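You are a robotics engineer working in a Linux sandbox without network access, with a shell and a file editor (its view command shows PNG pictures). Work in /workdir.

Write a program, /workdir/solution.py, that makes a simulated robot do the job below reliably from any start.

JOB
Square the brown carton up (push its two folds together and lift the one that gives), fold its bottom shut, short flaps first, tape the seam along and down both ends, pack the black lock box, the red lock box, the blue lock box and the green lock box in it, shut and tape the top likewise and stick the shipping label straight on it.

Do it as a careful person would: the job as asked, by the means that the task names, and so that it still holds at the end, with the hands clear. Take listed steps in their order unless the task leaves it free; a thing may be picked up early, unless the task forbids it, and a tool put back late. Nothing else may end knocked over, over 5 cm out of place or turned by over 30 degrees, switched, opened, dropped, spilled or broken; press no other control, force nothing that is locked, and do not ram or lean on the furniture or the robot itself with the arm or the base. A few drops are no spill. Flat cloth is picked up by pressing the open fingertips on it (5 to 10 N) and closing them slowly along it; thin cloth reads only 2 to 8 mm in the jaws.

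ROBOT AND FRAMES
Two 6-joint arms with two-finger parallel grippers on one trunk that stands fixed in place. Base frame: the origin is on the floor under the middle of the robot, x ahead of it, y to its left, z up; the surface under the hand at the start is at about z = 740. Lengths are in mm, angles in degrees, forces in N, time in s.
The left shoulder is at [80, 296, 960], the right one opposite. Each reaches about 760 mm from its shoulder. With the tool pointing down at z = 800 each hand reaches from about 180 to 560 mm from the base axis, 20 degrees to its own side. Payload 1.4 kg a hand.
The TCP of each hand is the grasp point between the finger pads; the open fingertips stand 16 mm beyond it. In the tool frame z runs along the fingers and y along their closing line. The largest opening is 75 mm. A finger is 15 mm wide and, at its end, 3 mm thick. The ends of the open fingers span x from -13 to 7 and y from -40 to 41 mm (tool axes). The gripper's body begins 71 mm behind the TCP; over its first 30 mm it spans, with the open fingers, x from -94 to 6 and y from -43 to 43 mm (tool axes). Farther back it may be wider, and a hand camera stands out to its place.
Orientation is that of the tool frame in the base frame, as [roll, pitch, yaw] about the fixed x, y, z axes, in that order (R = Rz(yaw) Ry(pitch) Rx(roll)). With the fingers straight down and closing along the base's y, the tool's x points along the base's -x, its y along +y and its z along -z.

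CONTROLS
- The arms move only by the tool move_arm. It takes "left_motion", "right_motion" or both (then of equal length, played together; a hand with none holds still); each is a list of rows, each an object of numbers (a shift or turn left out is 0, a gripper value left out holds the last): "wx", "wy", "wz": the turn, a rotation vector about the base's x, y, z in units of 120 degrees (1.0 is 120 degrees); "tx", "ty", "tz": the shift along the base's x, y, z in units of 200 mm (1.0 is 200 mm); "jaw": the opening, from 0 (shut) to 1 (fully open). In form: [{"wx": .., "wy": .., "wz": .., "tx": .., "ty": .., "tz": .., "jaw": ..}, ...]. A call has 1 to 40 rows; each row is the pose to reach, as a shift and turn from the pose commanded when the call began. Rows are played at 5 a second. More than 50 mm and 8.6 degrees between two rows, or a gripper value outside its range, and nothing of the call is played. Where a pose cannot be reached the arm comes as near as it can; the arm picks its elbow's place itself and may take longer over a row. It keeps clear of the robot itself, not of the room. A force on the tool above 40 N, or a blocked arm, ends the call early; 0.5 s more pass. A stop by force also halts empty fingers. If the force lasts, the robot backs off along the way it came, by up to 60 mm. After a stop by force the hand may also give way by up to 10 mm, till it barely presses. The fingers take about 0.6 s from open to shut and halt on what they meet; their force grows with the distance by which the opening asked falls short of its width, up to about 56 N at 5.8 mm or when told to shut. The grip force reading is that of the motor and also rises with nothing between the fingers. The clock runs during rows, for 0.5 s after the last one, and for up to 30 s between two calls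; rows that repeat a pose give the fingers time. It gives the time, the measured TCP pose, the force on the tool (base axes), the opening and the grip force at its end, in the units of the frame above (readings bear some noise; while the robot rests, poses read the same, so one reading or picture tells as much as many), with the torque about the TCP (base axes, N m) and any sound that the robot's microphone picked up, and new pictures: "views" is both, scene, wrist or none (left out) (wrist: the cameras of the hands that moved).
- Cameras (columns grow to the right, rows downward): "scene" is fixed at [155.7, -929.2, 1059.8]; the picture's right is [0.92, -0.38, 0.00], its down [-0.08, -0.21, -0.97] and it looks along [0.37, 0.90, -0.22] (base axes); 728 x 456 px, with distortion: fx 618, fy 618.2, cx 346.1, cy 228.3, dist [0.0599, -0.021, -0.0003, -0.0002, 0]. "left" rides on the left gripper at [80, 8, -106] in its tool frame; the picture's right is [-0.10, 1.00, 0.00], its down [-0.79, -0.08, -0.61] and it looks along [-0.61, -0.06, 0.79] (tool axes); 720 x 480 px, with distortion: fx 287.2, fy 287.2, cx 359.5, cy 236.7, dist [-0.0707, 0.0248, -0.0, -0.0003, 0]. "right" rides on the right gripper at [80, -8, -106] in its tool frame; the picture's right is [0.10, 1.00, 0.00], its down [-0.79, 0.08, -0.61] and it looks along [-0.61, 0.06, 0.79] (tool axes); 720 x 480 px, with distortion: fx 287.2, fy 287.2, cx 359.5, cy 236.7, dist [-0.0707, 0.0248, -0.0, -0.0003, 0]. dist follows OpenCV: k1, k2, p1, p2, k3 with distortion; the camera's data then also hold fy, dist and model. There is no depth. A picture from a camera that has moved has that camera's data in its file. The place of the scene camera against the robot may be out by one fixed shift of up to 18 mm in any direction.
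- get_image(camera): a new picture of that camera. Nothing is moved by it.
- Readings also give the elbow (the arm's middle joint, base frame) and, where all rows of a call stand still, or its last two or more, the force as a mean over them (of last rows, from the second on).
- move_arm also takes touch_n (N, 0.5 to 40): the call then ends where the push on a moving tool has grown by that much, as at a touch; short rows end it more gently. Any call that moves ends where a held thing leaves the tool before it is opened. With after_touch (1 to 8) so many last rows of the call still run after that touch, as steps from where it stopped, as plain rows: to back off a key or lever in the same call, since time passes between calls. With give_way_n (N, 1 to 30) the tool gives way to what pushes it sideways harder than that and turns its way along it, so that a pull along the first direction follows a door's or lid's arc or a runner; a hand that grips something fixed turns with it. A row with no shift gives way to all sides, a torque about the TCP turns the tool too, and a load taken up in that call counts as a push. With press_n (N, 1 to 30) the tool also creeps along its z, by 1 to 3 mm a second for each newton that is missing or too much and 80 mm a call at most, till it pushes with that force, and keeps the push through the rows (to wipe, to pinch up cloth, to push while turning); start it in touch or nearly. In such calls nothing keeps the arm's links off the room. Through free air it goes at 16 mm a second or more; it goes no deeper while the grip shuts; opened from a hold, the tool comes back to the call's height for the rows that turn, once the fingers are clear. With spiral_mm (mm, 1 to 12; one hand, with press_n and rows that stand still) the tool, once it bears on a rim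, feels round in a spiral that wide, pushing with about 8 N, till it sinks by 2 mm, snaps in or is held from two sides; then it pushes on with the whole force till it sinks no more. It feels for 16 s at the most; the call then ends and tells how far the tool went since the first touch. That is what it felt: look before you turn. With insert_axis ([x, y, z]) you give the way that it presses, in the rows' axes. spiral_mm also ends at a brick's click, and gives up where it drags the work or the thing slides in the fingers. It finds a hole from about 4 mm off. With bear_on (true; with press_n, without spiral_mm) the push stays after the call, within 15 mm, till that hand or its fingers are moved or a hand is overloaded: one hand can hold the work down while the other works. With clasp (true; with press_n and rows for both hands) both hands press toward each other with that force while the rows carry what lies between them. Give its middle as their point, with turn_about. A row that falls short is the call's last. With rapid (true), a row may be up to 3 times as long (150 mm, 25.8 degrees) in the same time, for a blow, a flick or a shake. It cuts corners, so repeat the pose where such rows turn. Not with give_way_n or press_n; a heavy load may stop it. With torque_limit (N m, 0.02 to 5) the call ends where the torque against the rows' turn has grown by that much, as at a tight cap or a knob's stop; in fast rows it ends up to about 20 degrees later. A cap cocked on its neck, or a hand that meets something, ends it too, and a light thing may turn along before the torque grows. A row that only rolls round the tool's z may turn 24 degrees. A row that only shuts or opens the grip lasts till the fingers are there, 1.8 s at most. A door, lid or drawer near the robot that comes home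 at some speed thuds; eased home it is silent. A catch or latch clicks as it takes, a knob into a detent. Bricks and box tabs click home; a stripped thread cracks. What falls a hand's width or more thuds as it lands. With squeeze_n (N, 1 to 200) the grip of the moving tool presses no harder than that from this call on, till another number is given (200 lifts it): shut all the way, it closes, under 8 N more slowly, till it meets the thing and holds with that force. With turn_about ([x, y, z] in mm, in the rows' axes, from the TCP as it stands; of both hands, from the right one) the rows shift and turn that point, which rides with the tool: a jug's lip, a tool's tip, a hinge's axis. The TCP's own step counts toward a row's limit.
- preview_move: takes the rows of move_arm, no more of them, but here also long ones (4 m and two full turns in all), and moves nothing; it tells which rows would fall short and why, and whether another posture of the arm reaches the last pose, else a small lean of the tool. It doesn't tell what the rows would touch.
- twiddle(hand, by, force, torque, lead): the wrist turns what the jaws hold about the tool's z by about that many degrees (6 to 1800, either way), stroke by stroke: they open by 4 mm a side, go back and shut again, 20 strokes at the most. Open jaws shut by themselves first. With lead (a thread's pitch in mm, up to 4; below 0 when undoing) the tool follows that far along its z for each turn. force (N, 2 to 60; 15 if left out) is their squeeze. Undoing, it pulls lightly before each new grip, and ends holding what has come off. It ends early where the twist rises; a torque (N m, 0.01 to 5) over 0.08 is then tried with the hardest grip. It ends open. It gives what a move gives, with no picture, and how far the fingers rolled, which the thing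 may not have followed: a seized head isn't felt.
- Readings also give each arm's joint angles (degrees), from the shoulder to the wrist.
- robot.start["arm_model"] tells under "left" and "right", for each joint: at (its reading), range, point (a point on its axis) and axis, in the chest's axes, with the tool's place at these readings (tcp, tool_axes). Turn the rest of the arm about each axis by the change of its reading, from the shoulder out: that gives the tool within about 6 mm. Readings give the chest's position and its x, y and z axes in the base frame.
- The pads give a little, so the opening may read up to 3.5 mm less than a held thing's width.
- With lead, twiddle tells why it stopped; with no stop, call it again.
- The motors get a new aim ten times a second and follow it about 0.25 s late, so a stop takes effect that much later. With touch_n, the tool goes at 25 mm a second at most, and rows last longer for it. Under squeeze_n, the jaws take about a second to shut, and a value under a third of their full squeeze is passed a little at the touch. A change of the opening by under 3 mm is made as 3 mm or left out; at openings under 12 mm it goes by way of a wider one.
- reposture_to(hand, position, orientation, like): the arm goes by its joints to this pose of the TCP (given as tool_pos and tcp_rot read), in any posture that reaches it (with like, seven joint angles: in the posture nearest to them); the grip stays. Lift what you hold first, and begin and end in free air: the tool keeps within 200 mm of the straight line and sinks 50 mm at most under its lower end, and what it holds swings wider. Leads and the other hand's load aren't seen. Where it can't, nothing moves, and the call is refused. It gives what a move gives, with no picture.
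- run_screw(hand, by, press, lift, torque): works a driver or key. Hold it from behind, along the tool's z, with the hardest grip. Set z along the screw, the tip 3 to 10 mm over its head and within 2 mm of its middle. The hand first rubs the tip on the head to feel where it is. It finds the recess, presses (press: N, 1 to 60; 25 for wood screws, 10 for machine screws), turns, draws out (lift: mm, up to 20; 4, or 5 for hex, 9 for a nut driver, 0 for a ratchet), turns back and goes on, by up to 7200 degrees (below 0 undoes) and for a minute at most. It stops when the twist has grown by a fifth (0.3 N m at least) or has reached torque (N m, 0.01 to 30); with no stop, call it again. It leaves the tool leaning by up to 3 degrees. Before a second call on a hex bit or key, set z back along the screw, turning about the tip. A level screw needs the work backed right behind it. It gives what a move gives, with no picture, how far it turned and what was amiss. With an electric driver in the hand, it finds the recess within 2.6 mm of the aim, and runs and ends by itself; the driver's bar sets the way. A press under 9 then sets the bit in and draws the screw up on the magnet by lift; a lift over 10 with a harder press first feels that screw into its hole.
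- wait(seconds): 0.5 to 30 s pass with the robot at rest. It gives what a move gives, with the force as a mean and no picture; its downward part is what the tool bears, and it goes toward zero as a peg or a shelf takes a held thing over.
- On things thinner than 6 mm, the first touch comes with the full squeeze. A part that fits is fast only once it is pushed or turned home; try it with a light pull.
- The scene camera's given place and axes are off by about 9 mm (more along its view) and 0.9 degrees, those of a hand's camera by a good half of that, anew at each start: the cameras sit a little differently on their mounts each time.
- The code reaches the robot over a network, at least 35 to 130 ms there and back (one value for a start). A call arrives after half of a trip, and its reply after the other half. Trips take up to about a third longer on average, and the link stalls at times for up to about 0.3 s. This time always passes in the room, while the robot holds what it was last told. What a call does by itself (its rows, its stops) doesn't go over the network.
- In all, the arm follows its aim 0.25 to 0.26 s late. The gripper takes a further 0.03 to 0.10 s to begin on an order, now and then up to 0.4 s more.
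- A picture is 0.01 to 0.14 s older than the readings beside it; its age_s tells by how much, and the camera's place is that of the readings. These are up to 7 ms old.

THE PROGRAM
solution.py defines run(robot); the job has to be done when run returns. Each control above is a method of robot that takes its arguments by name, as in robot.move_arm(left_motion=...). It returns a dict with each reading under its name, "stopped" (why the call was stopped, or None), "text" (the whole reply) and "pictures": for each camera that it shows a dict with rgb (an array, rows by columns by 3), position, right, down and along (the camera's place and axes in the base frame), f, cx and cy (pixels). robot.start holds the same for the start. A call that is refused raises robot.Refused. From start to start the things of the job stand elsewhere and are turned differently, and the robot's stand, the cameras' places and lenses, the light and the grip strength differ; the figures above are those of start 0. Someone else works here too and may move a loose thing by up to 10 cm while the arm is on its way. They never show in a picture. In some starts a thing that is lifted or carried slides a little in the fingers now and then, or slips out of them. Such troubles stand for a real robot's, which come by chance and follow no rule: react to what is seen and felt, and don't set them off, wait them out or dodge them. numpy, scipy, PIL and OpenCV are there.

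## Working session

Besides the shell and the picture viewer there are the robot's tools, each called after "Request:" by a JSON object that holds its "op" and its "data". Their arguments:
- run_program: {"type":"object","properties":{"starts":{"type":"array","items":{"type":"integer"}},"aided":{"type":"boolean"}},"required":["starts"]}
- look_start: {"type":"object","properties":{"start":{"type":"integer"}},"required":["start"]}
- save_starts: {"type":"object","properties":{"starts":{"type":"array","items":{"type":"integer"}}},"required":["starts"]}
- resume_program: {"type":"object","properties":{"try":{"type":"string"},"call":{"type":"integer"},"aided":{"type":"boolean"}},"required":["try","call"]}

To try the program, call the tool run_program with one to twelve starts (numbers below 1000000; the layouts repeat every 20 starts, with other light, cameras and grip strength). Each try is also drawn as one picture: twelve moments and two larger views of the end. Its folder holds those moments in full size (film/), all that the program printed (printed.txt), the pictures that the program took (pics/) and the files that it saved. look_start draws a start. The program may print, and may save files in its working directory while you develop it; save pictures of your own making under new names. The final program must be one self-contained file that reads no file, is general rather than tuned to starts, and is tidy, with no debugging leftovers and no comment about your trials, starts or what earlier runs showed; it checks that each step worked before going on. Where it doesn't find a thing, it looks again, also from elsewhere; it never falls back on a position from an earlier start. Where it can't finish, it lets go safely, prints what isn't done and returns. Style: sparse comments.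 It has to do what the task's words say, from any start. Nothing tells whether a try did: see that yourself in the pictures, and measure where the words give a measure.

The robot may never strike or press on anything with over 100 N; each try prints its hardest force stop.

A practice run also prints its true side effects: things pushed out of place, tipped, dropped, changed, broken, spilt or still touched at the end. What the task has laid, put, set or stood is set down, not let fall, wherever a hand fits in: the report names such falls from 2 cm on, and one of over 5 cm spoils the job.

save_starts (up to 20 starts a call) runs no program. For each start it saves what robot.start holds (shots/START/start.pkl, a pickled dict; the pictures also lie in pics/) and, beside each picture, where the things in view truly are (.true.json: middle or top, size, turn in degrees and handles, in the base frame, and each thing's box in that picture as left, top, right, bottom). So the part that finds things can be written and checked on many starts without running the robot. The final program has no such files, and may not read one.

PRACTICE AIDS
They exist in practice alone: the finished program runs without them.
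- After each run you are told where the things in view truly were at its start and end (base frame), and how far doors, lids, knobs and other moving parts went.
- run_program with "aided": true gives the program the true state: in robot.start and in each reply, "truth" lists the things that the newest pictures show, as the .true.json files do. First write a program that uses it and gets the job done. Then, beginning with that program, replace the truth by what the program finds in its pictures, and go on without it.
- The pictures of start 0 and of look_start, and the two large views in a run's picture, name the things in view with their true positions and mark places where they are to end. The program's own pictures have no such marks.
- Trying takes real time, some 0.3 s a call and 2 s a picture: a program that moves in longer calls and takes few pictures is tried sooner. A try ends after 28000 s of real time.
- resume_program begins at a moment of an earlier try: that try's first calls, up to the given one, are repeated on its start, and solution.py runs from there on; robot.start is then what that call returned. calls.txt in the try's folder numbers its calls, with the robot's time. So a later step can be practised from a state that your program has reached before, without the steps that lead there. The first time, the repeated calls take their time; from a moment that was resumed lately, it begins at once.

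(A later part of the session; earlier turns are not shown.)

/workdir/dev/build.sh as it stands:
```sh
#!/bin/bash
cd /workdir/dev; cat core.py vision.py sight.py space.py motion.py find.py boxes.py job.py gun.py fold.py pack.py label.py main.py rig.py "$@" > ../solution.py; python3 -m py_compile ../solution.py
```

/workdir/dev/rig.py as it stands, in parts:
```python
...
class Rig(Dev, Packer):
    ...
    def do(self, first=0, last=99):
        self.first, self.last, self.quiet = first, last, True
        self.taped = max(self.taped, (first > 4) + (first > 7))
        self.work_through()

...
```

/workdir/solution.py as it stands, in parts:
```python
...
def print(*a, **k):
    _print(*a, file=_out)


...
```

Request:
{"op": "run_program", "data": {"starts": [335,315,295,338,312], "aided": true}}

```text
start 335: the program ran to its end; ended at 191 s after 53 calls; force stops 0; side effects: none; picture: runs/107_start335/film.png
truly, at the start (base frame, mm): brown carton middle [423.0, -126.0, 742.0], turned -96.0 degrees; black lock box middle [404.0, 83.0, 758.0], turned 138.0 degrees; brown carton inside top [384.0, -122.0, 818.0], turned -96.0 degrees; red lock box middle [397.0, 272.0, 758.0], turned -144.0 degrees; blue lock box middle [534.0, 112.0, 758.0], turned 136.0 degrees; green lock box middle [583.0, 235.0, 758.0], turned -87.0 degrees; shipping label middle [669.0, 205.0, 815.0], turned -83.0 degrees; brown carton left bottom flap middle [347.0, -82.0, 748.0], turned to 0.0 degrees (shut 90.0, open 0.0); brown carton front bottom flap middle [340.0, -117.0, 742.0], turned to 0.0 degrees (shut 90.0, open 0.0); brown carton left wall middle [427.0, -91.0, 748.0], turned to 2.0 degrees (shut 90.0, open 0.0); brown carton back bottom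 flap middle [324.0, -266.0, 751.0], turned to 0.0 degrees (shut 90.0, open 0.0); brown carton left top flap middle [506.0, -100.0, 748.0], turned to 0.0 degrees (shut 90.0, open 0.0); brown carton right bottom flap middle [324.0, -301.0, 744.0], turned to -0.0 degrees (shut 90.0, open 0.0); brown carton back wall middle [407.0, -275.0, 751.0], turned to 178.0 degrees (shut 90.0, open 0.0); brown carton front top flap middle [506.0, -135.0, 742.0], turned to 0.0 degrees (shut 90.0, open 0.0); brown carton right wall middle [403.0, -310.0, 744.0], turned to 2.0 degrees (shut 90.0, open 0.0)
truly, at the end (base frame, mm): brown carton middle [423.0, -126.0, 742.0], turned -96.0 degrees; black lock box middle [345.0, 60.0, 758.0], turned 138.0 degrees; brown carton inside top [384.0, -122.0, 818.0], turned -96.0 degrees; red lock box middle [376.0, 257.0, 758.0], turned -151.0 degrees; blue lock box middle [547.0, 127.0, 758.0], turned 120.0 degrees; green lock box middle [411.0, 143.0, 758.0], turned 140.0 degrees; shipping label middle [669.0, 205.0, 815.0], turned -83.0 degrees; brown carton left wall middle [427.0, -91.0, 748.0], turned to 2.0 degrees (shut 90.0, open 0.0); brown carton left bottom flap middle [347.0, -82.0, 748.0], turned to 0.0 degrees (shut 90.0, open 0.0); brown carton right bottom flap middle [324.0, -301.0, 744.0], turned to -0.0 degrees (shut 90.0, open 0.0); brown carton back bottom flap middle [324.0, -266.0, 751.0], turned to 0.0 degrees (shut 90.0, open 0.0); brown carton left top flap middle [506.0, -100.0, 748.0], turned to 0.0 degrees (shut 90.0, open 0.0); brown carton front bottom flap middle [340.0, -117.0, 742.0], turned to 0.0 degrees (shut 90.0, open 0.0); label feeder middle [695.0, 208.0, 777.0], turned -83.0 degrees; brown carton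 right wall middle [403.0, -310.0, 744.0], turned to 2.0 degrees (shut 90.0, open 0.0); brown carton back wall middle [407.0, -275.0, 751.0], turned to 178.0 degrees (shut 90.0, open 0.0)
truly, parts that move: brown carton left bottom flap turns from 90 (shut) to 0 (open) degrees: 0 at the start, 0 to 0 on the way, 0 at the end; brown carton front bottom flap turns from 90 (shut) to 0 (open) degrees: 0 at the start, 0 to 0 on the way, 0 at the end; brown carton left wall turns from 90 (shut) to 0 (open) degrees: 2 at the start, 2 to 2 on the way, 2 at the end; brown carton back bottom flap turns from 90 (shut) to 0 (open) degrees: 0 at the start, 0 to 0 on the way, 0 at the end; brown carton left top flap turns from 90 (shut) to 0 (open) degrees: 0 at the start, 0 to 0 on the way, 0 at the end; brown carton right bottom flap turns from 90 (shut) to 0 (open) degrees: -0 at the start, -0 to -0 on the way, -0 at the end; brown carton back wall turns from 90 (shut) to 0 (open) degrees: 178 at the start, 178 to 178 on the way, 178 at the end; brown carton front top flap turns from 90 (shut) to 0 (open) degrees: 0 at the start, 0 to 0 on the way, 0 at the end

start 315: the program ran to its end; ended at 203 s after 57 calls; force stops 0; side effects: none; picture: runs/107_start315/film.png
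truly, at the start (base frame, mm): brown carton middle [423.0, -126.0, 742.0], turned -96.0 degrees; black lock box middle [404.0, 83.0, 758.0], turned 138.0 degrees; brown carton inside top [384.0, -122.0, 818.0], turned -96.0 degrees; red lock box middle [397.0, 272.0, 758.0], turned -144.0 degrees; blue lock box middle [534.0, 112.0, 758.0], turned 136.0 degrees; green lock box middle [583.0, 235.0, 758.0], turned -87.0 degrees; shipping label middle [669.0, 205.0, 815.0], turned -83.0 degrees; brown carton left bottom flap middle [347.0, -82.0, 748.0], turned to 0.0 degrees (shut 90.0, open 0.0); brown carton front bottom flap middle [340.0, -117.0, 742.0], turned to 0.0 degrees (shut 90.0, open 0.0); brown carton left wall middle [427.0, -91.0, 748.0], turned to 2.0 degrees (shut 90.0, open 0.0); brown carton back bottom flap middle [324.0, -266.0, 751.0], turned to 0.0 degrees (shut 90.0, open 0.0); brown carton left top flap middle [506.0, -100.0, 748.0], turned to 0.0 degrees (shut 90.0, open 0.0); brown carton right bottom flap middle [324.0, -301.0, 744.0], turned to -0.0 degrees (shut 90.0, open 0.0); brown carton back wall middle [407.0, -275.0, 751.0], turned to 178.0 degrees (shut 90.0, open 0.0); brown carton front top flap middle [506.0, -135.0, 742.0], turned to 0.0 degrees (shut 90.0, open 0.0); brown carton right wall middle [403.0, -310.0, 744.0], turned to 2.0 degrees (shut 90.0, open 0.0)
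truly, at the end (base frame, mm): black lock box middle [417.0, 63.0, 758.0], turned 130.0 degrees; brown carton inside top [384.0, -122.0, 818.0], turned -96.0 degrees; red lock box middle [377.0, 259.0, 758.0], turned -150.0 degrees; blue lock box middle [549.0, 127.0, 758.0], turned 120.0 degrees; green lock box middle [488.0, 320.0, 758.0], turned 120.0 degrees; shipping label middle [669.0, 205.0, 815.0], turned -83.0 degrees; label feeder middle [695.0, 208.0, 777.0], turned -83.0 degrees; brown carton right bottom flap middle [324.0, -301.0, 744.0], turned to -0.0 degrees (shut 90.0, open 0.0); brown carton back bottom flap middle [324.0, -266.0, 751.0], turned to 0.0 degrees (shut 90.0, open 0.0); brown carton right wall middle [403.0, -310.0, 744.0], turned to 2.0 degrees (shut 90.0, open 0.0); brown carton back wall middle [407.0, -275.0, 751.0], turned to 178.0 degrees (shut 90.0, open 0.0); brown carton front bottom flap middle [340.0, -117.0, 742.0], turned to 0.0 degrees (shut 90.0, open 0.0); brown carton right top flap middle [483.0, -319.0, 744.0], turned to -0.0 degrees (shut 90.0, open 0.0); brown carton back top flap middle [490.0, -284.0, 751.0], turned to 0.0 degrees (shut 90.0, open 0.0); brown carton left bottom flap middle [347.0, -82.0, 748.0], turned to 0.0 degrees (shut 90.0, open 0.0); brown carton left wall middle [427.0, -91.0, 748.0], turned to 2.0 degrees (shut 90.0, open 0.0)
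truly, parts that move: brown carton left bottom flap turns from 90 (shut) to 0 (open) degrees: 0 at the start, 0 to 0 on the way, 0 at the end; brown carton front bottom flap turns from 90 (shut) to 0 (open) degrees: 0 at the start, 0 to 0 on the way, 0 at the end; brown carton left wall turns from 90 (shut) to 0 (open) degrees: 2 at the start, 2 to 2 on the way, 2 at the end; brown carton back bottom flap turns from 90 (shut) to 0 (open) degrees: 0 at the start, 0 to 0 on the way, 0 at the end; brown carton left top flap turns from 90 (shut) to 0 (open) degrees: 0 at the start, 0 to 0 on the way, 0 at the end; brown carton right bottom flap turns from 90 (shut) to 0 (open) degrees: -0 at the start, -0 to -0 on the way, -0 at the end; brown carton back wall turns from 90 (shut) to 0 (open) degrees: 178 at the start, 178 to 178 on the way, 178 at the end; brown carton front top flap turns from 90 (shut) to 0 (open) degrees: 0 at the start, 0 to 0 on the way, 0 at the end

start 295: the program ran to its end; ended at 216 s after 60 calls; force stops 0; side effects: none; picture: runs/107_start295/film.png
truly, at the start (base frame, mm): brown carton middle [423.0, -126.0, 742.0], turned -96.0 degrees; black lock box middle [404.0, 83.0, 758.0], turned 138.0 degrees; brown carton inside top [384.0, -122.0, 818.0], turned -96.0 degrees; red lock box middle [397.0, 272.0, 758.0], turned -144.0 degrees; blue lock box middle [534.0, 112.0, 758.0], turned 136.0 degrees; green lock box middle [583.0, 235.0, 758.0], turned -87.0 degrees; shipping label middle [669.0, 205.0, 815.0], turned -83.0 degrees; brown carton left bottom flap middle [347.0, -82.0, 748.0], turned to 0.0 degrees (shut 90.0, open 0.0); brown carton front bottom flap middle [340.0, -117.0, 742.0],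 turned to 0.0 degrees (shut 90.0, open 0.0); brown carton left wall middle [427.0, -91.0, 748.0], turned to 2.0 degrees (shut 90.0, open 0.0); brown carton back bottom flap middle [324.0, -266.0, 751.0], turned to 0.0 degrees (shut 90.0, open 0.0); brown carton right bottom flap middle [324.0, -301.0, 744.0], turned to -0.0 degrees (shut 90.0, open 0.0); brown carton back wall middle [407.0, -275.0, 751.0], turned to 178.0 degrees (shut 90.0, open 0.0); brown carton left top flap middle [506.0, -100.0, 748.0], turned to 0.0 degrees (shut 90.0, open 0.0); brown carton front top flap middle [506.0, -135.0, 742.0], turned to 0.0 degrees (shut 90.0, open 0.0); brown carton right wall middle [403.0, -310.0, 744.0], turned to 2.0 degrees (shut 90.0, open 0.0)
truly, at the end (base frame, mm): brown carton middle [423.0, -126.0, 742.0], turned -96.0 degrees; black lock box middle [417.0, 64.0, 758.0], turned 130.0 degrees; brown carton inside top [384.0, -122.0, 818.0], turned -96.0 degrees; red lock box middle [376.0, 258.0, 758.0], turned -150.0 degrees; blue lock box middle [550.0, 128.0, 758.0], turned 118.0 degrees; green lock box middle [509.0, 319.0, 758.0], turned 140.0 degrees; shipping label middle [669.0, 205.0, 815.0], turned -83.0 degrees; label feeder middle [695.0, 208.0, 777.0], turned -83.0 degrees; brown carton right bottom flap middle [324.0, -301.0, 744.0], turned to -0.0 degrees (shut 90.0, open 0.0); brown carton back bottom flap middle [324.0, -266.0, 751.0], turned to 0.0 degrees (shut 90.0, open 0.0); brown carton right wall middle [403.0, -310.0, 744.0], turned to 2.0 degrees (shut 90.0, open 0.0); brown carton back wall middle [407.0, -275.0, 751.0], turned to 178.0 degrees (shut 90.0, open 0.0); brown carton front bottom flap middle [340.0, -117.0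, 742.0], turned to 0.0 degrees (shut 90.0, open 0.0); brown carton right top flap middle [483.0, -319.0, 744.0], turned to -0.0 degrees (shut 90.0, open 0.0); brown carton back top flap middle [490.0, -284.0, 751.0], turned to 0.0 degrees (shut 90.0, open 0.0); brown carton left bottom flap middle [347.0, -82.0, 748.0], turned to 0.0 degrees (shut 90.0, open 0.0)
truly, parts that move: brown carton left bottom flap turns from 90 (shut) to 0 (open) degrees: 0 at the start, 0 to 0 on the way, 0 at the end; brown carton front bottom flap turns from 90 (shut) to 0 (open) degrees: 0 at the start, 0 to 0 on the way, 0 at the end; brown carton left wall turns from 90 (shut) to 0 (open) degrees: 2 at the start, 2 to 2 on the way, 2 at the end; brown carton back bottom flap turns from 90 (shut) to 0 (open) degrees: 0 at the start, 0 to 0 on the way, 0 at the end; brown carton right bottom flap turns from 90 (shut) to 0 (open) degrees: -0 at the start, -0 to -0 on the way, -0 at the end; brown carton back wall turns from 90 (shut) to 0 (open) degrees: 178 at the start, 178 to 178 on the way, 178 at the end; brown carton left top flap turns from 90 (shut) to 0 (open) degrees: 0 at the start, 0 to 0 on the way, 0 at the end; brown carton front top flap turns from 90 (shut) to 0 (open) degrees: 0 at the start, 0 to 0 on the way, 0 at the end

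start 338: the program ran to its end; ended at 188 s after 55 calls; force stops 0; side effects: none; picture: runs/107_start338/film.png
truly, at the start (base frame, mm): brown carton middle [480.0, -115.0, 742.0], turned -90.0 degrees; black lock box middle [571.0, 267.0, 758.0], turned -100.0 degrees; brown carton inside top [440.0, -115.0, 818.0], turned -90.0 degrees; red lock box middle [352.0, 182.0, 758.0], turned 88.0 degrees; blue lock box middle [446.0, 82.0, 758.0], turned -179.0 degrees; green lock box middle [540.0, 168.0, 758.0], turned -9.0 degrees; shipping label middle [675.0, 130.0, 815.0], turned -90.0 degrees; brown carton left bottom flap middle [400.0, -80.0, 748.0], turned to 0.0 degrees (shut 90.0, open 0.0); brown carton front bottom flap middle [396.0, -115.0, 742.0], turned to 0.0 degrees (shut 90.0, open 0.0); brown carton left wall middle [480.0, -80.0, 748.0], turned to 2.0 degrees (shut 90.0, open 0.0); brown carton back bottom flap middle [396.0, -265.0, 751.0], turned to 0.0 degrees (shut 90.0, open 0.0); brown carton right bottom flap middle [400.0, -300.0, 744.0], turned to -0.0 degrees (shut 90.0, open 0.0); brown carton back wall middle [480.0, -265.0, 751.0], turned to 178.0 degrees (shut 90.0, open 0.0); brown carton left top flap middle [560.0, -80.0, 748.0], turned to 0.0 degrees (shut 90.0, open 0.0); brown carton front top flap middle [564.0, -115.0, 742.0], turned to 0.0 degrees (shut 90.0, open 0.0); brown carton right wall middle [480.0, -300.0, 744.0], turned to 2.0 degrees (shut 90.0, open 0.0)
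truly, at the end (base frame, mm): brown carton middle [480.0, -115.0, 742.0], turned -90.0 degrees; black lock box middle [590.0, 260.0, 758.0], turned -111.0 degrees; brown carton inside top [440.0, -115.0, 818.0], turned -90.0 degrees; red lock box middle [354.0, 159.0, 758.0], turned 88.0 degrees; blue lock box middle [419.0, 311.0, 758.0], turned 131.0 degrees; green lock box middle [540.0, 151.0, 758.0], turned 3.0 degrees; shipping label middle [675.0, 130.0, 815.0], turned -90.0 degrees; brown carton left wall middle [480.0, -80.0, 748.0], turned to 2.0 degrees (shut 90.0, open 0.0); brown carton left bottom flap middle [400.0, -80.0, 748.0], turned to 0.0 degrees (shut 90.0, open 0.0); brown carton left top flap middle [560.0, -80.0, 748.0], turned to 0.0 degrees (shut 90.0, open 0.0); brown carton front bottom flap middle [396.0, -115.0, 742.0], turned to 0.0 degrees (shut 90.0, open 0.0); brown carton front top flap middle [564.0, -115.0, 742.0], turned to 0.0 degrees (shut 90.0, open 0.0); label feeder middle [701.0, 130.0, 777.0], turned -90.0 degrees; brown carton back wall middle [480.0, -265.0, 751.0], turned to 178.0 degrees (shut 90.0, open 0.0); brown carton back bottom flap middle [396.0, -265.0, 751.0], turned to 0.0 degrees (shut 90.0, open 0.0); brown carton back top flap middle [564.0, -265.0, 751.0], turned to 0.0 degrees (shut 90.0, open 0.0)
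truly, parts that move: brown carton left bottom flap turns from 90 (shut) to 0 (open) degrees: 0 at the start, 0 to 0 on the way, 0 at the end; brown carton front bottom flap turns from 90 (shut) to 0 (open) degrees: 0 at the start, 0 to 0 on the way, 0 at the end; brown carton left wall turns from 90 (shut) to 0 (open) degrees: 2 at the start, 2 to 2 on the way, 2 at the end; brown carton back bottom flap turns from 90 (shut) to 0 (open) degrees: 0 at the start, 0 to 0 on the way, 0 at the end; brown carton right bottom flap turns from 90 (shut) to 0 (open) degrees: -0 at the start, -0 to -0 on the way, -0 at the end; brown carton back wall turns from 90 (shut) to 0 (open) degrees: 178 at the start, 178 to 178 on the way, 178 at the end; brown carton left top flap turns from 90 (shut) to 0 (open) degrees: 0 at the start, 0 to 0 on the way, 0 at the end; brown carton front top flap turns from 90 (shut) to 0 (open) degrees: 0 at the start, 0 to 0 on the way, 0 at the end

start 312: the program ran to its end; ended at 170 s after 43 calls; force stops 0; side effects: none; picture: runs/107_start312/film.png
truly, at the start (base frame, mm): brown carton middle [413.0, -37.0, 742.0], turned -66.0 degrees; black lock box middle [361.0, 239.0, 758.0], turned 33.0 degrees; brown carton inside top [377.0, -53.0, 818.0], turned -66.0 degrees; red lock box middle [391.0, 420.0, 758.0], turned 7.0 degrees; blue lock box middle [494.0, 169.0, 758.0], turned 152.0 degrees; green lock box middle [568.0, 338.0, 758.0], turned -69.0 degrees; shipping label middle [673.0, 209.0, 815.0], turned -86.0 degrees; brown carton left bottom flap middle [326.0, -37.0, 748.0], turned to 0.0 degrees (shut 90.0, open 0.0); brown carton front bottom flap middle [336.0, -70.0, 742.0], turned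 to 0.0 degrees (shut 90.0, open 0.0); brown carton left wall middle [399.0, -5.0, 748.0], turned to 2.0 degrees (shut 90.0, open 0.0); brown carton back bottom flap middle [396.0, -208.0, 751.0], turned to 0.0 degrees (shut 90.0, open 0.0); brown carton left top flap middle [472.0, 27.0, 748.0], turned to 0.0 degrees (shut 90.0, open 0.0); brown carton front top flap middle [490.0, -3.0, 742.0], turned to 0.0 degrees (shut 90.0, open 0.0); brown carton back wall middle [473.0, -174.0, 751.0], turned to 178.0 degrees (shut 90.0, open 0.0); brown carton right bottom flap middle [414.0, -238.0, 744.0], turned to -0.0 degrees (shut 90.0, open 0.0); brown carton right wall middle [487.0, -206.0, 744.0], turned to 2.0 degrees (shut 90.0, open 0.0)
truly, at the end (base frame, mm): black lock box middle [337.0, 225.0, 758.0], turned 26.0 degrees; brown carton inside top [377.0, -53.0, 818.0], turned -66.0 degrees; red lock box middle [359.0, 419.0, 758.0], turned 1.0 degrees; blue lock box middle [504.0, 191.0, 758.0], turned 139.0 degrees; green lock box middle [627.0, 369.0, 758.0], turned -68.0 degrees; shipping label middle [673.0, 209.0, 815.0], turned -86.0 degrees; label feeder middle [699.0, 211.0, 777.0], turned -86.0 degrees; brown carton back bottom flap middle [396.0, -208.0, 751.0], turned to 0.0 degrees (shut 90.0, open 0.0); brown carton right bottom flap middle [414.0, -238.0, 744.0], turned to -0.0 degrees (shut 90.0, open 0.0); blue tape gun middle [487.0, -411.0, 769.0], turned -9.0 degrees; brown carton back wall middle [473.0, -174.0, 751.0], turned to 178.0 degrees (shut 90.0, open 0.0); brown carton right wall middle [487.0, -206.0, 744.0], turned to 2.0 degrees (shut 90.0, open 0.0); brown carton front bottom flap middle [336.0, -70.0, 742.0], turned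 to 0.0 degrees (shut 90.0, open 0.0); brown carton left top flap middle [472.0, 27.0, 748.0], turned to 0.0 degrees (shut 90.0, open 0.0); brown carton left bottom flap middle [326.0, -37.0, 748.0], turned to 0.0 degrees (shut 90.0, open 0.0); brown carton front top flap middle [490.0, -3.0, 742.0], turned to 0.0 degrees (shut 90.0, open 0.0)
truly, parts that move: brown carton left bottom flap turns from 90 (shut) to 0 (open) degrees: 0 at the start, 0 to 0 on the way, 0 at the end; brown carton front bottom flap turns from 90 (shut) to 0 (open) degrees: 0 at the start, 0 to 0 on the way, 0 at the end; brown carton left wall turns from 90 (shut) to 0 (open) degrees: 2 at the start, 2 to 2 on the way, 2 at the end; brown carton back bottom flap turns from 90 (shut) to 0 (open) degrees: 0 at the start, 0 to 0 on the way, 0 at the end; brown carton left top flap turns from 90 (shut) to 0 (open) degrees: 0 at the start, 0 to 0 on the way, 0 at the end; brown carton front top flap turns from 90 (shut) to 0 (open) degrees: 0 at the start, 0 to 0 on the way, 0 at the end; brown carton back wall turns from 90 (shut) to 0 (open) degrees: 178 at the start, 178 to 178 on the way, 178 at the end; brown carton right bottom flap turns from 90 (shut) to 0 (open) degrees: -0 at the start, -0 to -0 on the way, -0 at the end
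```

```bash
cd /workdir && cp dev/bak105/solution.py solution.py; for s in 335 315 295 338 312; do echo == $s; awk '/^takeable/,0' runs/107_start$s/out.txt | grep -E "takeable .* False|nudge|drag|^move|RESULT|FAILED|Error" | sed -E 's/array//g; s/([0-9]+\.[0-9]{1})[0-9]+/\1/g; s/ +/ /g' | cut -c1-120; done; echo; python3 - <<'E'
import glob,json
num=lambda f:int(f.split('/')[-1].split('_')[0])
fs=sorted(glob.glob('runs/105_start348/pics/*.json'),key=num)
print(' '.join(f"{num(f)}{f.split('_')[-1][0]}" for f in fs if num(f)<260))
E
grep -n "def square" -B62 -A75 dev/job.py | cut -c1-220
```

```text
== 335
nudge black [405.1 82.7 137.9] 44 [(30.0, 'left', ([420.5, 66. , 123.7]))]
RESULT black True [59.4 0.2] 20
nudge red [396.8 270.7 36.6] 40 [(30.0, 'left', ([377.4, 258.9, 22.5]))]
RESULT red True [25.4 7. ] 27
nudge blue [534.8 111.5 135.7] 46 [(29.3, 'left', ([543.4, 117.9, 111.1]))]
RESULT blue True [20.1 15.3] 36
takeable green False
nudge green [583. 234.6 92.8] 1 [(6.1, 'left', ([589.1, 279.4, 64.6]))]
move green left 21.2 -8 [410. 140. -40.]
RESULT green True [194.6 133. ] 53
== 315
nudge black [405. 83.1 137.7] 46 [(30.0, 'left', ([420.3, 66.3, 123.6]))]
RESULT black True [23.7 8. ] 24
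nudge red [397.2 271.1 36.5] 40 [(30.0, 'left', ([377.8, 259.3, 22.3]))]
RESULT red True [24.7 6.5] 31
nudge blue [535.1 111.8 135.7] 44 [(29.3, 'left', ([543.7, 118.1, 111. ]))]
RESULT blue True [22.1 16. ] 40
takeable green False
nudge green [584. 234.8 92.3] 2 [(3.4, 'left', ([585.2, 257.5, 78.2]))]
move green left 19.7 -8 [485. 315. -60.]
RESULT green True [127.4 152.3] 57
== 295
nudge black [405. 83.3 137.9] 46 [(30.0, 'left', ([420.4, 66.6, 123.8]))]
RESULT black True [22.4 7.7] 24
nudge red [396.9 271.5 36.5] 40 [(30.0, 'left', ([377.5, 259.7, 22.4]))]
RESULT red True [25.7 6.2] 31
nudge blue [535.1 111.9 135.6] 44 [(29.3, 'left', ([543.8, 118.3, 111. ]))]
RESULT blue True [23. 17.] 40
takeable green False
nudge green [583.1 235.5 92.8] 1 [(11.7, 'left', ([589.2, 280.2, 64.5]))]
move green left 29.6 0 [510. 315. -40.]
RESULT green True [110.4 133.1] 60
== 338
nudge black [570.4 266.7 80.2] 18 [(29.3, 'left', ([580.5, 263.2, 55.6]))]
RESULT black True [19.6 11.6] 34
nudge red [351.5 181.5 88.1] 30 [(30.0, 'left', ([350.6, 156.5, 88.1]))]
RESULT red True [23.3 0.4] 41
nudge blue [434.2 291.8 -40.3] 40 [(30.0, 'left', ([418.3, 308.1, -54.4]))]
RESULT blue True [25.8 8.2] 48
nudge green [539.8 168. 170.6] 16 [(29.3, 'left', ([ 539.8, 157.3, -164.8]))]
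RESULT green True [17.6 12.5] 55
== 312
nudge black [361.2 239.2 33.2] 48 [(30.0, 'left', ([341.1, 228.5, 19.1]))]
RESULT black True [28.8 7. ] 24
nudge red [390.4 420.3 7.2] 23 [(30.0, 'left', ([367.7, 419.5, -6.9]))]
RESULT red True [31.5 6.6] 31
nudge blue [493.7 169.1 151.8] 42 [(30.0, 'left', ([500.3, 177.6, 127.2]))]
RESULT blue True [23.8 13.7] 40
nudge green [567.2 337.1 111.2] 24 [(29.3, 'left', ([576.2, 313.8, 111.2]))]
RESULT green True [62.3 1.6] 43

0l 0s 0r 1r 1l 2l 2r 3l 3r 5r 5l 6l 6r 7l 7r 9r 9l 10r 10l 12l 12r 13r 13l 14r 14l 16r 16l 17l 17r 19r 19l 20l 20r 22r 24r 28l 32l 33l 38l 40r 40l 52l 52r 53l 53r 64l 64r 66l 66r 76r 76l 78l 78r 88l 88r 90l 90r 100l 100r 101r 101l 112r 112l 113l 113r 123r 123l 125l 125r 135l 135r 136r 136l 146r 146l 147r 147l 157r 157l 159l 159r 169l 169r 170r 170l 180l 180r 181r 181l 191r 191l 192r 192l 202r 202l 209r 209l 211l 211r 244l 244r 246r 246l 254r 254l 255r 255l
80-        self.go(**{h: T}, rows=4, push={h: -force * Z})
81-        table = np.clip(self.arms[h].tip[2] - TABLE, -2, 5)
82-        self.go(**{h: shifted(T, (table + height + 4) * Z)}, rows=3, push={h: 0 * Z})
83-        self.go(**{h: shifted(T, (table + height) * Z)}, hold=1)
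84-        print('skim', h, round(table, 1), self.arms[h].tip[2] - TABLE)  # dev
85-        return table
86-
87-    def pin_down(self, pin, height):
88-        """The left fingertips slide in over the lower layer and press. Gives how high they then rest."""
89-        table = self.skim('left', pin[1], 12, height)
90-        self.go(left=shifted(pin[2], (table + height) * Z), speed=25)
91-        self.go(left=shifted(pin[3], table * Z), rows=4, push={'left': -12 * Z})
92-        print('pin', height, round(table, 1), round(self.left.tip[2] - TABLE - table, 1), apply(inv(self.flat), self.left.tip))  # dev
93-        return self.left.tip[2] - TABLE - table
94-
95-    def lift_fold(self, at, toward):
96-        """Presses the right fingertips against the far fold and lifts it by friction; harder where it slips off."""
97-        start = shifted(at(0)[0], -6 * self.flat[:3, 1] - 3 * Z)
98-        for force in (5, 6.5, 8):
99-            edge = shifted(at(0), (self.skim('right', start, 6, 1.5) - 1.5) * Z)
100-            push = force * unit((toward - start[:3, 3]) * [1, 1, 0])
101-            self.go(left=self.left.goal, right=edge, speed=10, push={'right': push, 'left': -12 * Z - push / 2})
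102-            self.go(right=at(6), speed=35, push={'right': push + 1.5 * Z})
103-            self.go(right=at(12, 20, 30), speed=35)
104-            self.state('lift', force, self.right.exerted() @ self.flat[:3, :3], self.right.lag @ self.flat[:3, :3])  # dev
105-            if self.ajar or self.right.exerted() @ unit(push) > .4 * force:
106-                return True
107-            self.go(right=shifted(start, 70 * Z), push={'right': 0 * Z})
108-        return False
109-
110-    def opened(self, shear):
111-        """The values of the carton's shape when it is opened this far where it lay."""
112-        return [*placing(self.flat @ pose(WIDE / 2 * np.sin(np.radians(shear)) * Y)), shear, *OPEN]
113-
114-    def seen_shear(self, guesses):
115-        """How far the walls in the last pictures are past the upright; None where they are not up, or have slid away."""
116-        views, shape = self.seen(), carton_shape(True, FLAP)
117-        p, share, length = max((shape.fit(views, self.opened(s)) for s in guesses), key=merit)
118-        print('walls', p[:4], round(share, 2), round(length), self.wall_angle(), apart(place(p), place(self.opened(p[3]))))  # dev
119-        return p[3] if share > .55 and length > 600 and near(place(p), place(self.opened(p[3])), 22, 7) else None
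120-
121-    def raise_walls(self, at):
122-        """Takes the lifted fold over the upright until the walls stay square, or lets it down where they do not follow."""
123-        across = self.flat[:3, 1]
124-        self.go(left=self.left.goal, right=at(40, 50, 60), speed=60, hold=2, push={'right': across}, views='wrist')
125-        if self.seen_shear(range(-52, -11, 8)) is None and not self.doubt:
126-            return self.go(right=np.r_[at(45, 30, 15), shifted(at(15), -20 * across)], speed=70, push={'right': 0 * Z})
127-        for hold in (55, 90, 120):
128-            self.go(right=at(*np.linspace(60, 138, 8)[1:]), speed=110, hold=hold, push={'right': -Z})
129-            self.go(left=self.left.goal, right=at(*np.linspace(138, 60, 8)[1:]), speed=70, hold=2, push={'right': 0 * Z}, views='wrist')
130-            shear = self.seen_shear(range(-28, 45, 8))
131-            if shear is None or shear > -2:
132-                break
133-
134-    def find_walls(self):
135-        """Finds the carton after a try at opening it, with its walls up or sunk back."""
136-        self.put_flat(self.flat, WIDE)
137-        views = self.watch(apply(self.flat, [0, -20, 60]), far=380., swing=15. * self.doubt)
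138-        fits = (carton_shape(True, FLAP).spot(views, self.opened(shear), (.75 - .03 * self.doubt, 900)) for shear in (0, -18, -36))
139-        p = next((p for p in fits if p is not None and p[3] > -50), None)
140-        self.find_flat(views) if p is None else self.put_fitted(p, True, FLAP)
141-
142:    def square(self):
143-        """Holds the lower layer down and lifts the fold that gives; once more where the walls sink back."""
144-        height = 4.5
145-        if self.doubt:
146-            self.find_walls()
147-        for attempt in range(14):
148-            flat = self.carton is None
149-            if not flat:
150-                self.flat = place(self.carton_place) @ pose(-WIDE / 2 * np.sin(np.radians(self.shear)) * Y)
151-                print('shear', self.shear)  # dev
152-                if self.shear > -4 - attempt / 2:
153-                    return
154-            plan, find = self.plan_square(self.flat), self.find_flat if flat else self.find_carton
155-            if plan is None and not flat:
156-                return
157-            if plan is None or flat and abs(placing(self.flat)[2]) > 21 + 4 * attempt + 15 * self.doubt:
158-                self.slide_flat()
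159-                continue
160-            pin, x, R = plan
161-            self.make_room([block(self.flat, [-130, -115, 0], [155, 115, 36])])
162-            if not self.arrive({'left': self.flat @ pin[0], 'right': self.flat @ shifted(self.on_wall(0, x, R), [0, -6, 90])}, find, jaw={h: 0 for h in HANDS}):
163-                continue
164-            pin, at = self.flat @ pin, lambda *angles: self.flat @ self.on_wall(angles, x, R)
165-            rise = self.pin_down(pin, height)
166-            if 1.3 < rise < 5.2 and self.lift_fold(at, pin[3, :3, 3]):
167-                self.raise_walls(at)
168-                find = self.find_walls
169-            self.go(left=shifted(pin[3], -70 * pin[3, :3, 2]), right=self.above('right', 40), push={'left': 0 * Z})
170-            height += .9 * (rise < 1.3) - .8 * (rise > 5.2)
171-            find()
172-        raise Failed('the carton cannot be squared up')
173-
174-    def on_flap(self, side, angles, along, R, r=62.):
175-        """Tool poses with the shut fingertips on the outside of a flap."""
176-        F = self.carton @ flap_pose(side, np.asarray(angles, float))
177-        return tip_at(apply(F, np.stack(np.broadcast_arrays(6., along, r), -1)), R, [-1.5, 0, 12])
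178-
179-    def plan_stand(self, K, below=FLAP, sag=4.):
180-        """How good a hold there is, the carton's way from lying to standing at the work place, the hand for it and that hand's way."""
181-        goal, t = carton_pose(*placing(self.work), TALL / 2 + below), np.linspace(0, 1, 9)[1:]
182-        start = bearing(K[:3, 1]) - 90
183-        y, swing, roll, off = combinations([-50, -25, 0, 25, 50], [-55, -45, -30, -15, 0, 15, 30, 45, 55], [90, -90], [0, -10, -20])
184-        path = pose(blend(K, goal, t)[:, :3, 3], turn(Z, start + np.interp(t, [.2, 1], [0, wrap(bearing(goal[:3, 0]) - start, 180)])) @ turn(Y, 90 * t - 90))
185-        path = shifted(path, (TABLE + np.interp(t, [.3, .6], [0, 15]) - apply(path[:, None], outline(below))[..., 2].min(-1))[:, None] * Z)
186-        end = pose(goal[:3, 3], path[-1:, :3, :3])
187-        grips = pose(y[:, None] * Y + 54 * Z, turn(X, swing) @ DOWN @ turn(Z, roll))
188-        first = K @ pose(flap_pose(0, 0)[:3, 3]) @ pose(54 * Z, turn(-Y, off)) @ pose(-54 * Z) @ grips
189-        carried = np.r_[path, end, end] @ flap_pose(0, np.r_[np.interp(t, [0, .4], [-12, -sag]), -sag, 0]) @ grips[:, None]
190-        ways = np.concatenate([(first @ pose(-55 * Z))[:, None], first[:, None], carried, carried[:, -1:] @ pose(-45 * Z)], 1)
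191-        flaps = [b for name, b in carton_blocks(K, (0, 0, 0, 0), below).items() if 'flap' in name]
192-        rests, found = {h: self.aside(h)[None] for h in HANDS}, []
193-        for h in HANDS:
194-            free = np.flatnonzero(np.min([block_gap(*self.arms[h].balls(first, 30), *b) for b in flaps], 0) > 2)
195-            bonus = (off / 4 - np.abs(y) / 20 - np.abs(swing) / 20)[free]
196-            found += [(score, h, free[i]) for score, i in self.ranked(h, ways[free], ('carton', *COLOURS), 20, bonus, count=80)
197-                      if self.arm_gap(**{**rests, h: ways[free[i]]}, widths=(36, 36)).min() > -2]
198-        score, h, i = max(found, default=(-99, None, 0))
199-        self.info = round(score, 1), y[i], swing[i], roll[i], off[i]  # dev
200-        return score, path, h, ways[i]
201-
202-    def lying_places(self, below):
203-        """Places at which the carton can lie before it is stood up, best first."""
204-        places = [self.work @ pose(x * X) for x in (36, 56, 76)]
205-        return sorted(places, key=lambda F: -min(self.plan_stand(carton_pose(*placing(F)), below)[0], 6))
206-
207-    def stand_up(self):
208-        """Takes the lying carton by its upper long flap, lets it swing under the hand and stands it at the work place."""
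209-        score, path, h, way = self.plan_stand(self.carton, self.below)
210-        if score < (5 if self.doubt else -3):
211-            better = self.lying_places(self.below)[0]
212-            if not near(place(self.carton_place), better, 12, 5) and self.shift_carton(better):
213-                return
214-            if score < -3:
215-                raise Failed('no hold to stand the carton up by')
216-        print('stand', h, self.info)  # dev
217-        self.make_room([block(K, *outline(self.below)[[0, -1]]) for K in path])
```

View /workdir/runs/105_start348/film.png

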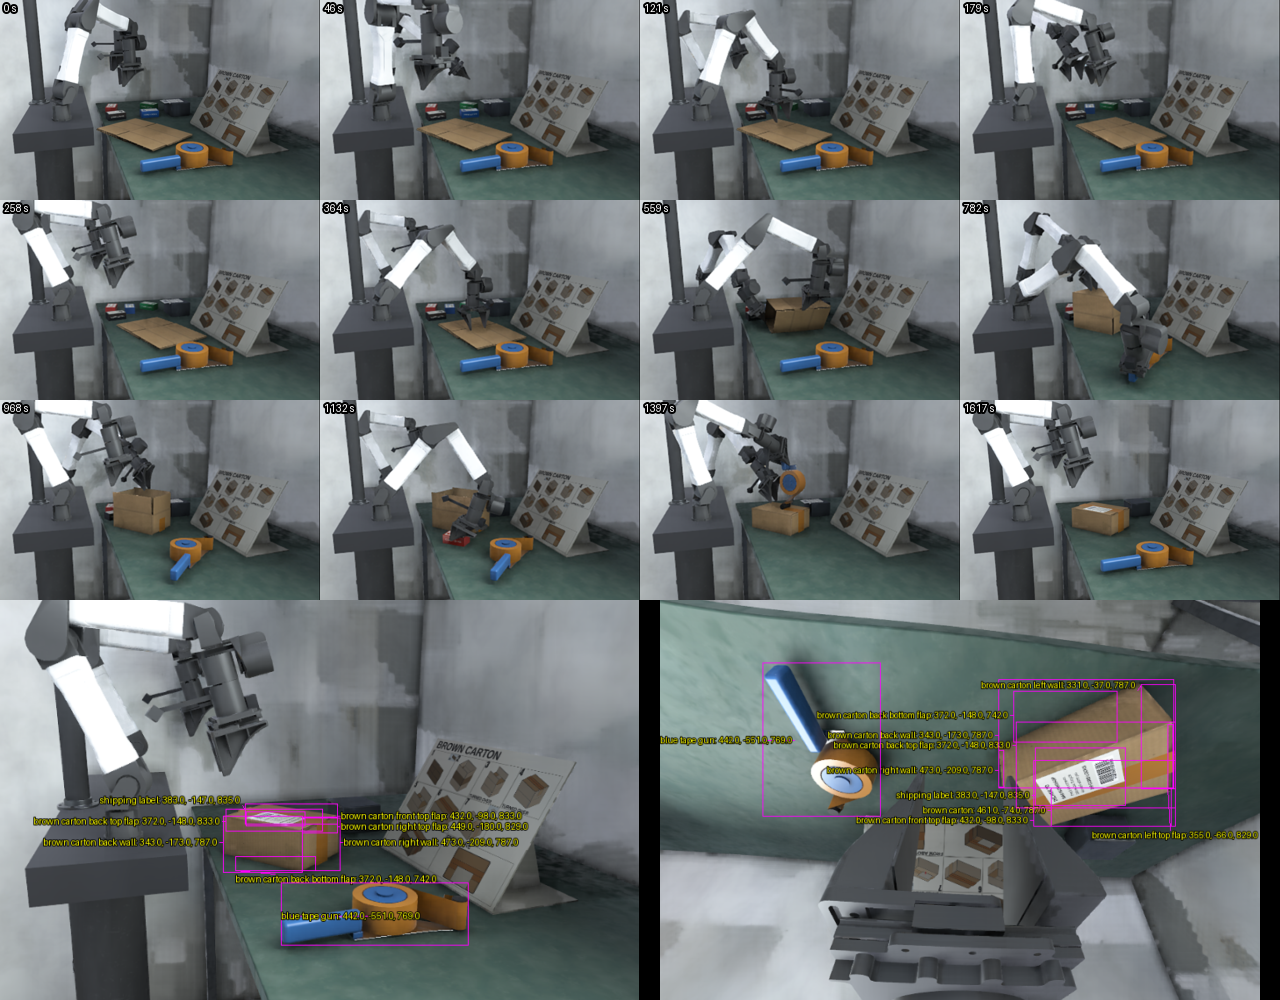

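```bash
cd /workdir && sed -n 1,78p dev/job.py | cut -c1-230; cd dev; cat > e63.py <<'E'


SRC = (None, None)


def main(g):
    g.do(0, 3)
E
./build.sh e63.py
```

```text
FLAT_OUTLINE = [-122, -261, 0], [122, 110, 36]
TIP_CORNERS = np.array([[x, y, 16.] for x in (-7, 6.5) for y in (-3, 3)])


class Job(Boxes):
    def on_wall(self, angle, x, R):
        """The fingertips under the fold that rises, in the flat carton's frame."""
        angle = np.asarray(angle, float)
        c, s = np.cos(np.radians(angle)), np.sin(np.radians(angle))
        r, out = np.interp(angle, [0, 45, 90, 110], [154.5, 149, 142, 138]), np.interp(angle, [0, 6, 45, 90], [1, 6, 7, 6])
        p = np.stack([0 * c, -109.5 - r * c - out * s, 4 + r * s - out * c], -1)
        return tip_at(p + x * X, turn(X, np.interp(angle, [20, 90], [0, 10])) @ R)

    def plan_square(self, C):
        """A way for the left fingertips in between the layers and a place for the right ones, in the carton's frame."""
        tilt, side, roll, y = combinations([35, 40, 45], np.arange(-50, 31, 10), [90, -90], [10, 40, 70])
        way = np.array([[-136, 0, 80], [-136, 0, 0], [-113, 0, 0], [-109, 0, 3]]) + y[:, None, None] * Y
        pins = tip_at(way, facing(0, tilt, side, roll)[:, None])
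        with self.left.supposing(push=-12 * Z, width=0):
            q = self.left.joints(C @ pins[:, 1])
            borne = np.flatnonzero((self.on_table(apply(C, way[:, -1])) > 8) & (self.left.off_platform(fk('left', q + self.left.ahead(q))) > 0))
        bonus = 4 * (roll > 0) - tilt / 10 - np.abs(side + 15) / 8 - np.abs(y - 40) / 30
        left = self.ranked('left', C @ pins[borne], ('carton', 'table'), 0, bonus[borne], count=40)
        tilt, side, yaw, x = combinations([-10, 0, 10, 20, 30, 40], [3, 10], [-30, -15, 0, 15, 30], [-30, -15, 0, 15, 30])
        R = facing(yaw, tilt, side)
        arcs = self.on_wall([0, 0, 10, 30, 60, 90, 115, 135], x[:, None, None], R[:, None])
        arcs[:, :2, :3, 3] += [[0, -6, 90], [0, -6, 0]]
        right = self.ranked('right', C @ arcs, ('carton', 'table'), 0, -np.abs(yaw) / 6 - np.abs(tilt - 10) / 12 - np.abs(x + 15) / 20, count=40)
        score, i, j = self.pair({'left': C @ pins[borne][:, [0] + [3] * 7], 'right': C @ arcs}, {'left': left, 'right': right})
        print('square', placing(C), round(score), i is not None and (pins[borne[i], 0, :3, 2].round(2).tolist(), y[borne[i]]), len(borne), len(left), len(right))  # dev
        return (pins[borne[i]], x[j], R[j]) if score > 18 and self.plan_stand(carton_pose(*placing(C) - [6, 0, 0]))[0] > -3 else None

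    def flat_place(self):
        """A place to which the flat carton can be drawn and where, with few boxes moved, there is room to square it up."""
        C, blocks, fixed = self.flat, self.blocks, ('carton', 'platform', *COLOURS)
        moves = np.transpose(combinations(np.arange(-100, 221, 20), np.arange(-100, 181, 20), np.arange(-60, 61, 10)))
        goals, lagging = (pose(apply(C, -75 * Y) + moves * [1, 1, 0], turn(Z, moves[:, 2] * share) @ C[:3, :3]) @ pose(75 * Y) for share in (1, .3))
        room, off = self.room_for(goals, *FLAT_OUTLINE, fixed), np.array([placing(G) for G in goals]) - FLAT_PLACE
        crowd = sum(self.box_gap(inv(goals) @ B, [block(pose(), *FLAT_OUTLINE)]) < 20 for B in self.boxes.values())
        cost = norm(moves * [1, 1, 2], axis=1) / 2 + norm(off * [1, .7, 2.5], axis=1) + 5 * np.maximum(np.abs(off[:, 2]) - 12, 0) + 40 * crowd
        usable = np.flatnonzero((room > 8) & (goals[:, 0, 3] > 448) & (self.on_table(apply(goals, [-122, 40, 0])) > 20))
        least, t = min(self.room_for(C, *FLAT_OUTLINE, fixed) - 2, 8), np.linspace(0, 1, 8)
        free = (goals[i] for i in usable[np.argsort((cost - 3 * np.minimum(room, 25))[usable])[:400]]
                if self.room_for(np.r_[blend(C, goals[i], t), blend(C, lagging[i], t)], *FLAT_OUTLINE, fixed).min() > least)
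        self.blocks = {name: b for name, b in blocks.items() if name not in COLOURS}
        G = next((G for G, attempt in zip(free, range(10)) if self.plan_square(G) and self.plan_square(shifted(G, -12 * X))), None)
        self.blocks = blocks
        return G

    def slide_flat(self):
        """Moves the boxes that are in the way, then the flat carton to a better place."""
        G = self.flat_place()
        if G is None:
            raise Failed('no room to square the carton up')
        way = [block(F, [-135, -275, 0], [130, 120, 36]) for F in blend(self.flat, G, [.3, .65, 1])]
        for colour in sorted(COLOURS, key=lambda c: self.box_gap(self.boxes[c], way)):
            if self.box_gap(self.boxes[colour], way) < 5 or not self.plan_square(G):
                self.move_box(colour, self.free_places(colour, [*way, block(G, [-190, -270, 0], [140, 150, 36])]))
        self.find_flat()
        if not near(self.flat, G, 8, 4):
            self.drag_flat(G)
            self.put_flat(G)
            self.find_flat()

    def drag_flat(self, G):
        spots = np.transpose(combinations([-25, 0, 25], [-110, -75, -40], [8]))
        self.park(*HANDS)
        plan = self.plan_drag('carton', self.flat, G, spots, [0], 70)
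        if plan is None:
            raise Failed('the flat carton is out of reach')
        h, way = plan[1:3]
        self.travel(**{h: way[0]}, jaw={h: 70})
        self.drag(h, way)

    def skim(self, h, T, force, height):
        """Feels for the table at T, then holds the fingertips this far above it. Gives by how much the table seems higher than it is."""
```

Request:
{"op": "run_program", "data": {"starts": [348], "aided": true}}

```text
start 348: the program ran to its end; ended at 520 s after 203 calls; force stops 0; side effects: none; picture: runs/108_start348/film.png
truly, at the start (base frame, mm): brown carton middle [354.0, -147.0, 742.0], turned -62.0 degrees; black lock box middle [311.0, 46.0, 758.0], turned -171.0 degrees; brown carton inside top [319.0, -166.0, 818.0], turned -62.0 degrees; red lock box middle [310.0, 198.0, 758.0], turned 73.0 degrees; blue lock box middle [492.0, 44.0, 758.0], turned -3.0 degrees; green lock box middle [535.0, 201.0, 758.0], turned 133.0 degrees; shipping label middle [624.0, 54.0, 815.0], turned -89.0 degrees; brown carton left wall middle [337.0, -116.0, 748.0], turned to 2.0 degrees (shut 90.0, open 0.0); brown carton left bottom flap middle [267.0, -154.0, 748.0], turned to 0.0 degrees (shut 90.0, open 0.0); brown carton left top flap middle [407.0, -78.0, 748.0], turned to 0.0 degrees (shut 90.0, open 0.0); brown carton front bottom flap middle [280.0, -187.0, 742.0], turned to 0.0 degrees (shut 90.0, open 0.0); brown carton front top flap middle [428.0, -107.0, 742.0], turned to 0.0 degrees (shut 90.0, open 0.0); brown carton back wall middle [425.0, -279.0, 751.0], turned to 178.0 degrees (shut 90.0, open 0.0); brown carton back bottom flap middle [351.0, -319.0, 751.0], turned to 0.0 degrees (shut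 90.0, open 0.0); brown carton back top flap middle [499.0, -239.0, 751.0], turned to 0.0 degrees (shut 90.0, open 0.0); brown carton right wall middle [442.0, -310.0, 744.0], turned to 2.0 degrees (shut 90.0, open 0.0)
truly, at the end (base frame, mm): brown carton middle [455.0, -126.0, 742.0], turned -76.0 degrees; black lock box middle [311.0, 46.0, 758.0], turned -171.0 degrees; red lock box middle [310.0, 198.0, 758.0], turned 73.0 degrees; blue lock box middle [407.0, 166.0, 758.0], turned -80.0 degrees; green lock box middle [535.0, 201.0, 758.0], turned 133.0 degrees; shipping label middle [624.0, 54.0, 815.0], turned -89.0 degrees; brown carton back bottom flap middle [372.0, -142.0, 895.0], turned to 0.0 degrees (shut 90.0, open 0.0); brown carton back wall middle [454.0, -121.0, 895.0], turned to 88.1 degrees (shut 90.0, open 0.0); brown carton left bottom flap middle [349.0, -35.0, 819.0], turned to 0.0 degrees (shut 90.0, open 0.0); brown carton right bottom flap middle [404.0, -252.0, 819.0], turned to -0.0 degrees (shut 90.0, open 0.0); brown carton left wall middle [427.0, -15.0, 819.0], turned to 91.9 degrees (shut 90.0, open 0.0); brown carton back top flap middle [535.0, -101.0, 895.0], turned to 0.0 degrees (shut 90.0, open 0.0); brown carton right wall middle [481.0, -232.0, 819.0], turned to 91.9 degrees (shut 90.0, open 0.0); brown carton left top flap middle [504.0, 4.0, 819.0], turned to 0.0 degrees (shut 90.0, open 0.0); brown carton front bottom flap middle [373.0, -147.0, 742.0], turned to -0.1 degrees (shut 90.0, open 0.0); brown carton right top flap middle [559.0, -213.0, 819.0], turned to -0.0 degrees (shut 90.0, open 0.0)
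truly, parts that move: brown carton left wall turns from 90 (shut) to 0 (open) degrees: 2 at the start, 2 to 135 on the way, 91.9 at the end; brown carton left bottom flap turns from 90 (shut) to 0 (open) degrees: 0 at the start, 0 to 0 on the way, 0 at the end; brown carton left top flap turns from 90 (shut) to 0 (open) degrees: 0 at the start, 0 to 0 on the way, 0 at the end; brown carton front bottom flap turns from 90 (shut) to 0 (open) degrees: 0 at the start, -0.1 to 1.5 on the way, -0.1 at the end; brown carton front top flap turns from 90 (shut) to 0 (open) degrees: 0 at the start, 0 to 0 on the way, 0 at the end; brown carton back wall turns from 90 (shut) to 0 (open) degrees: 178 at the start, 45 to 178 on the way, 88.1 at the end; brown carton back bottom flap turns from 90 (shut) to 0 (open) degrees: 0 at the start, 0 to 0 on the way, 0 at the end; brown carton back top flap turns from 90 (shut) to 0 (open) degrees: 0 at the start, 0 to 0 on the way, 0 at the end
```

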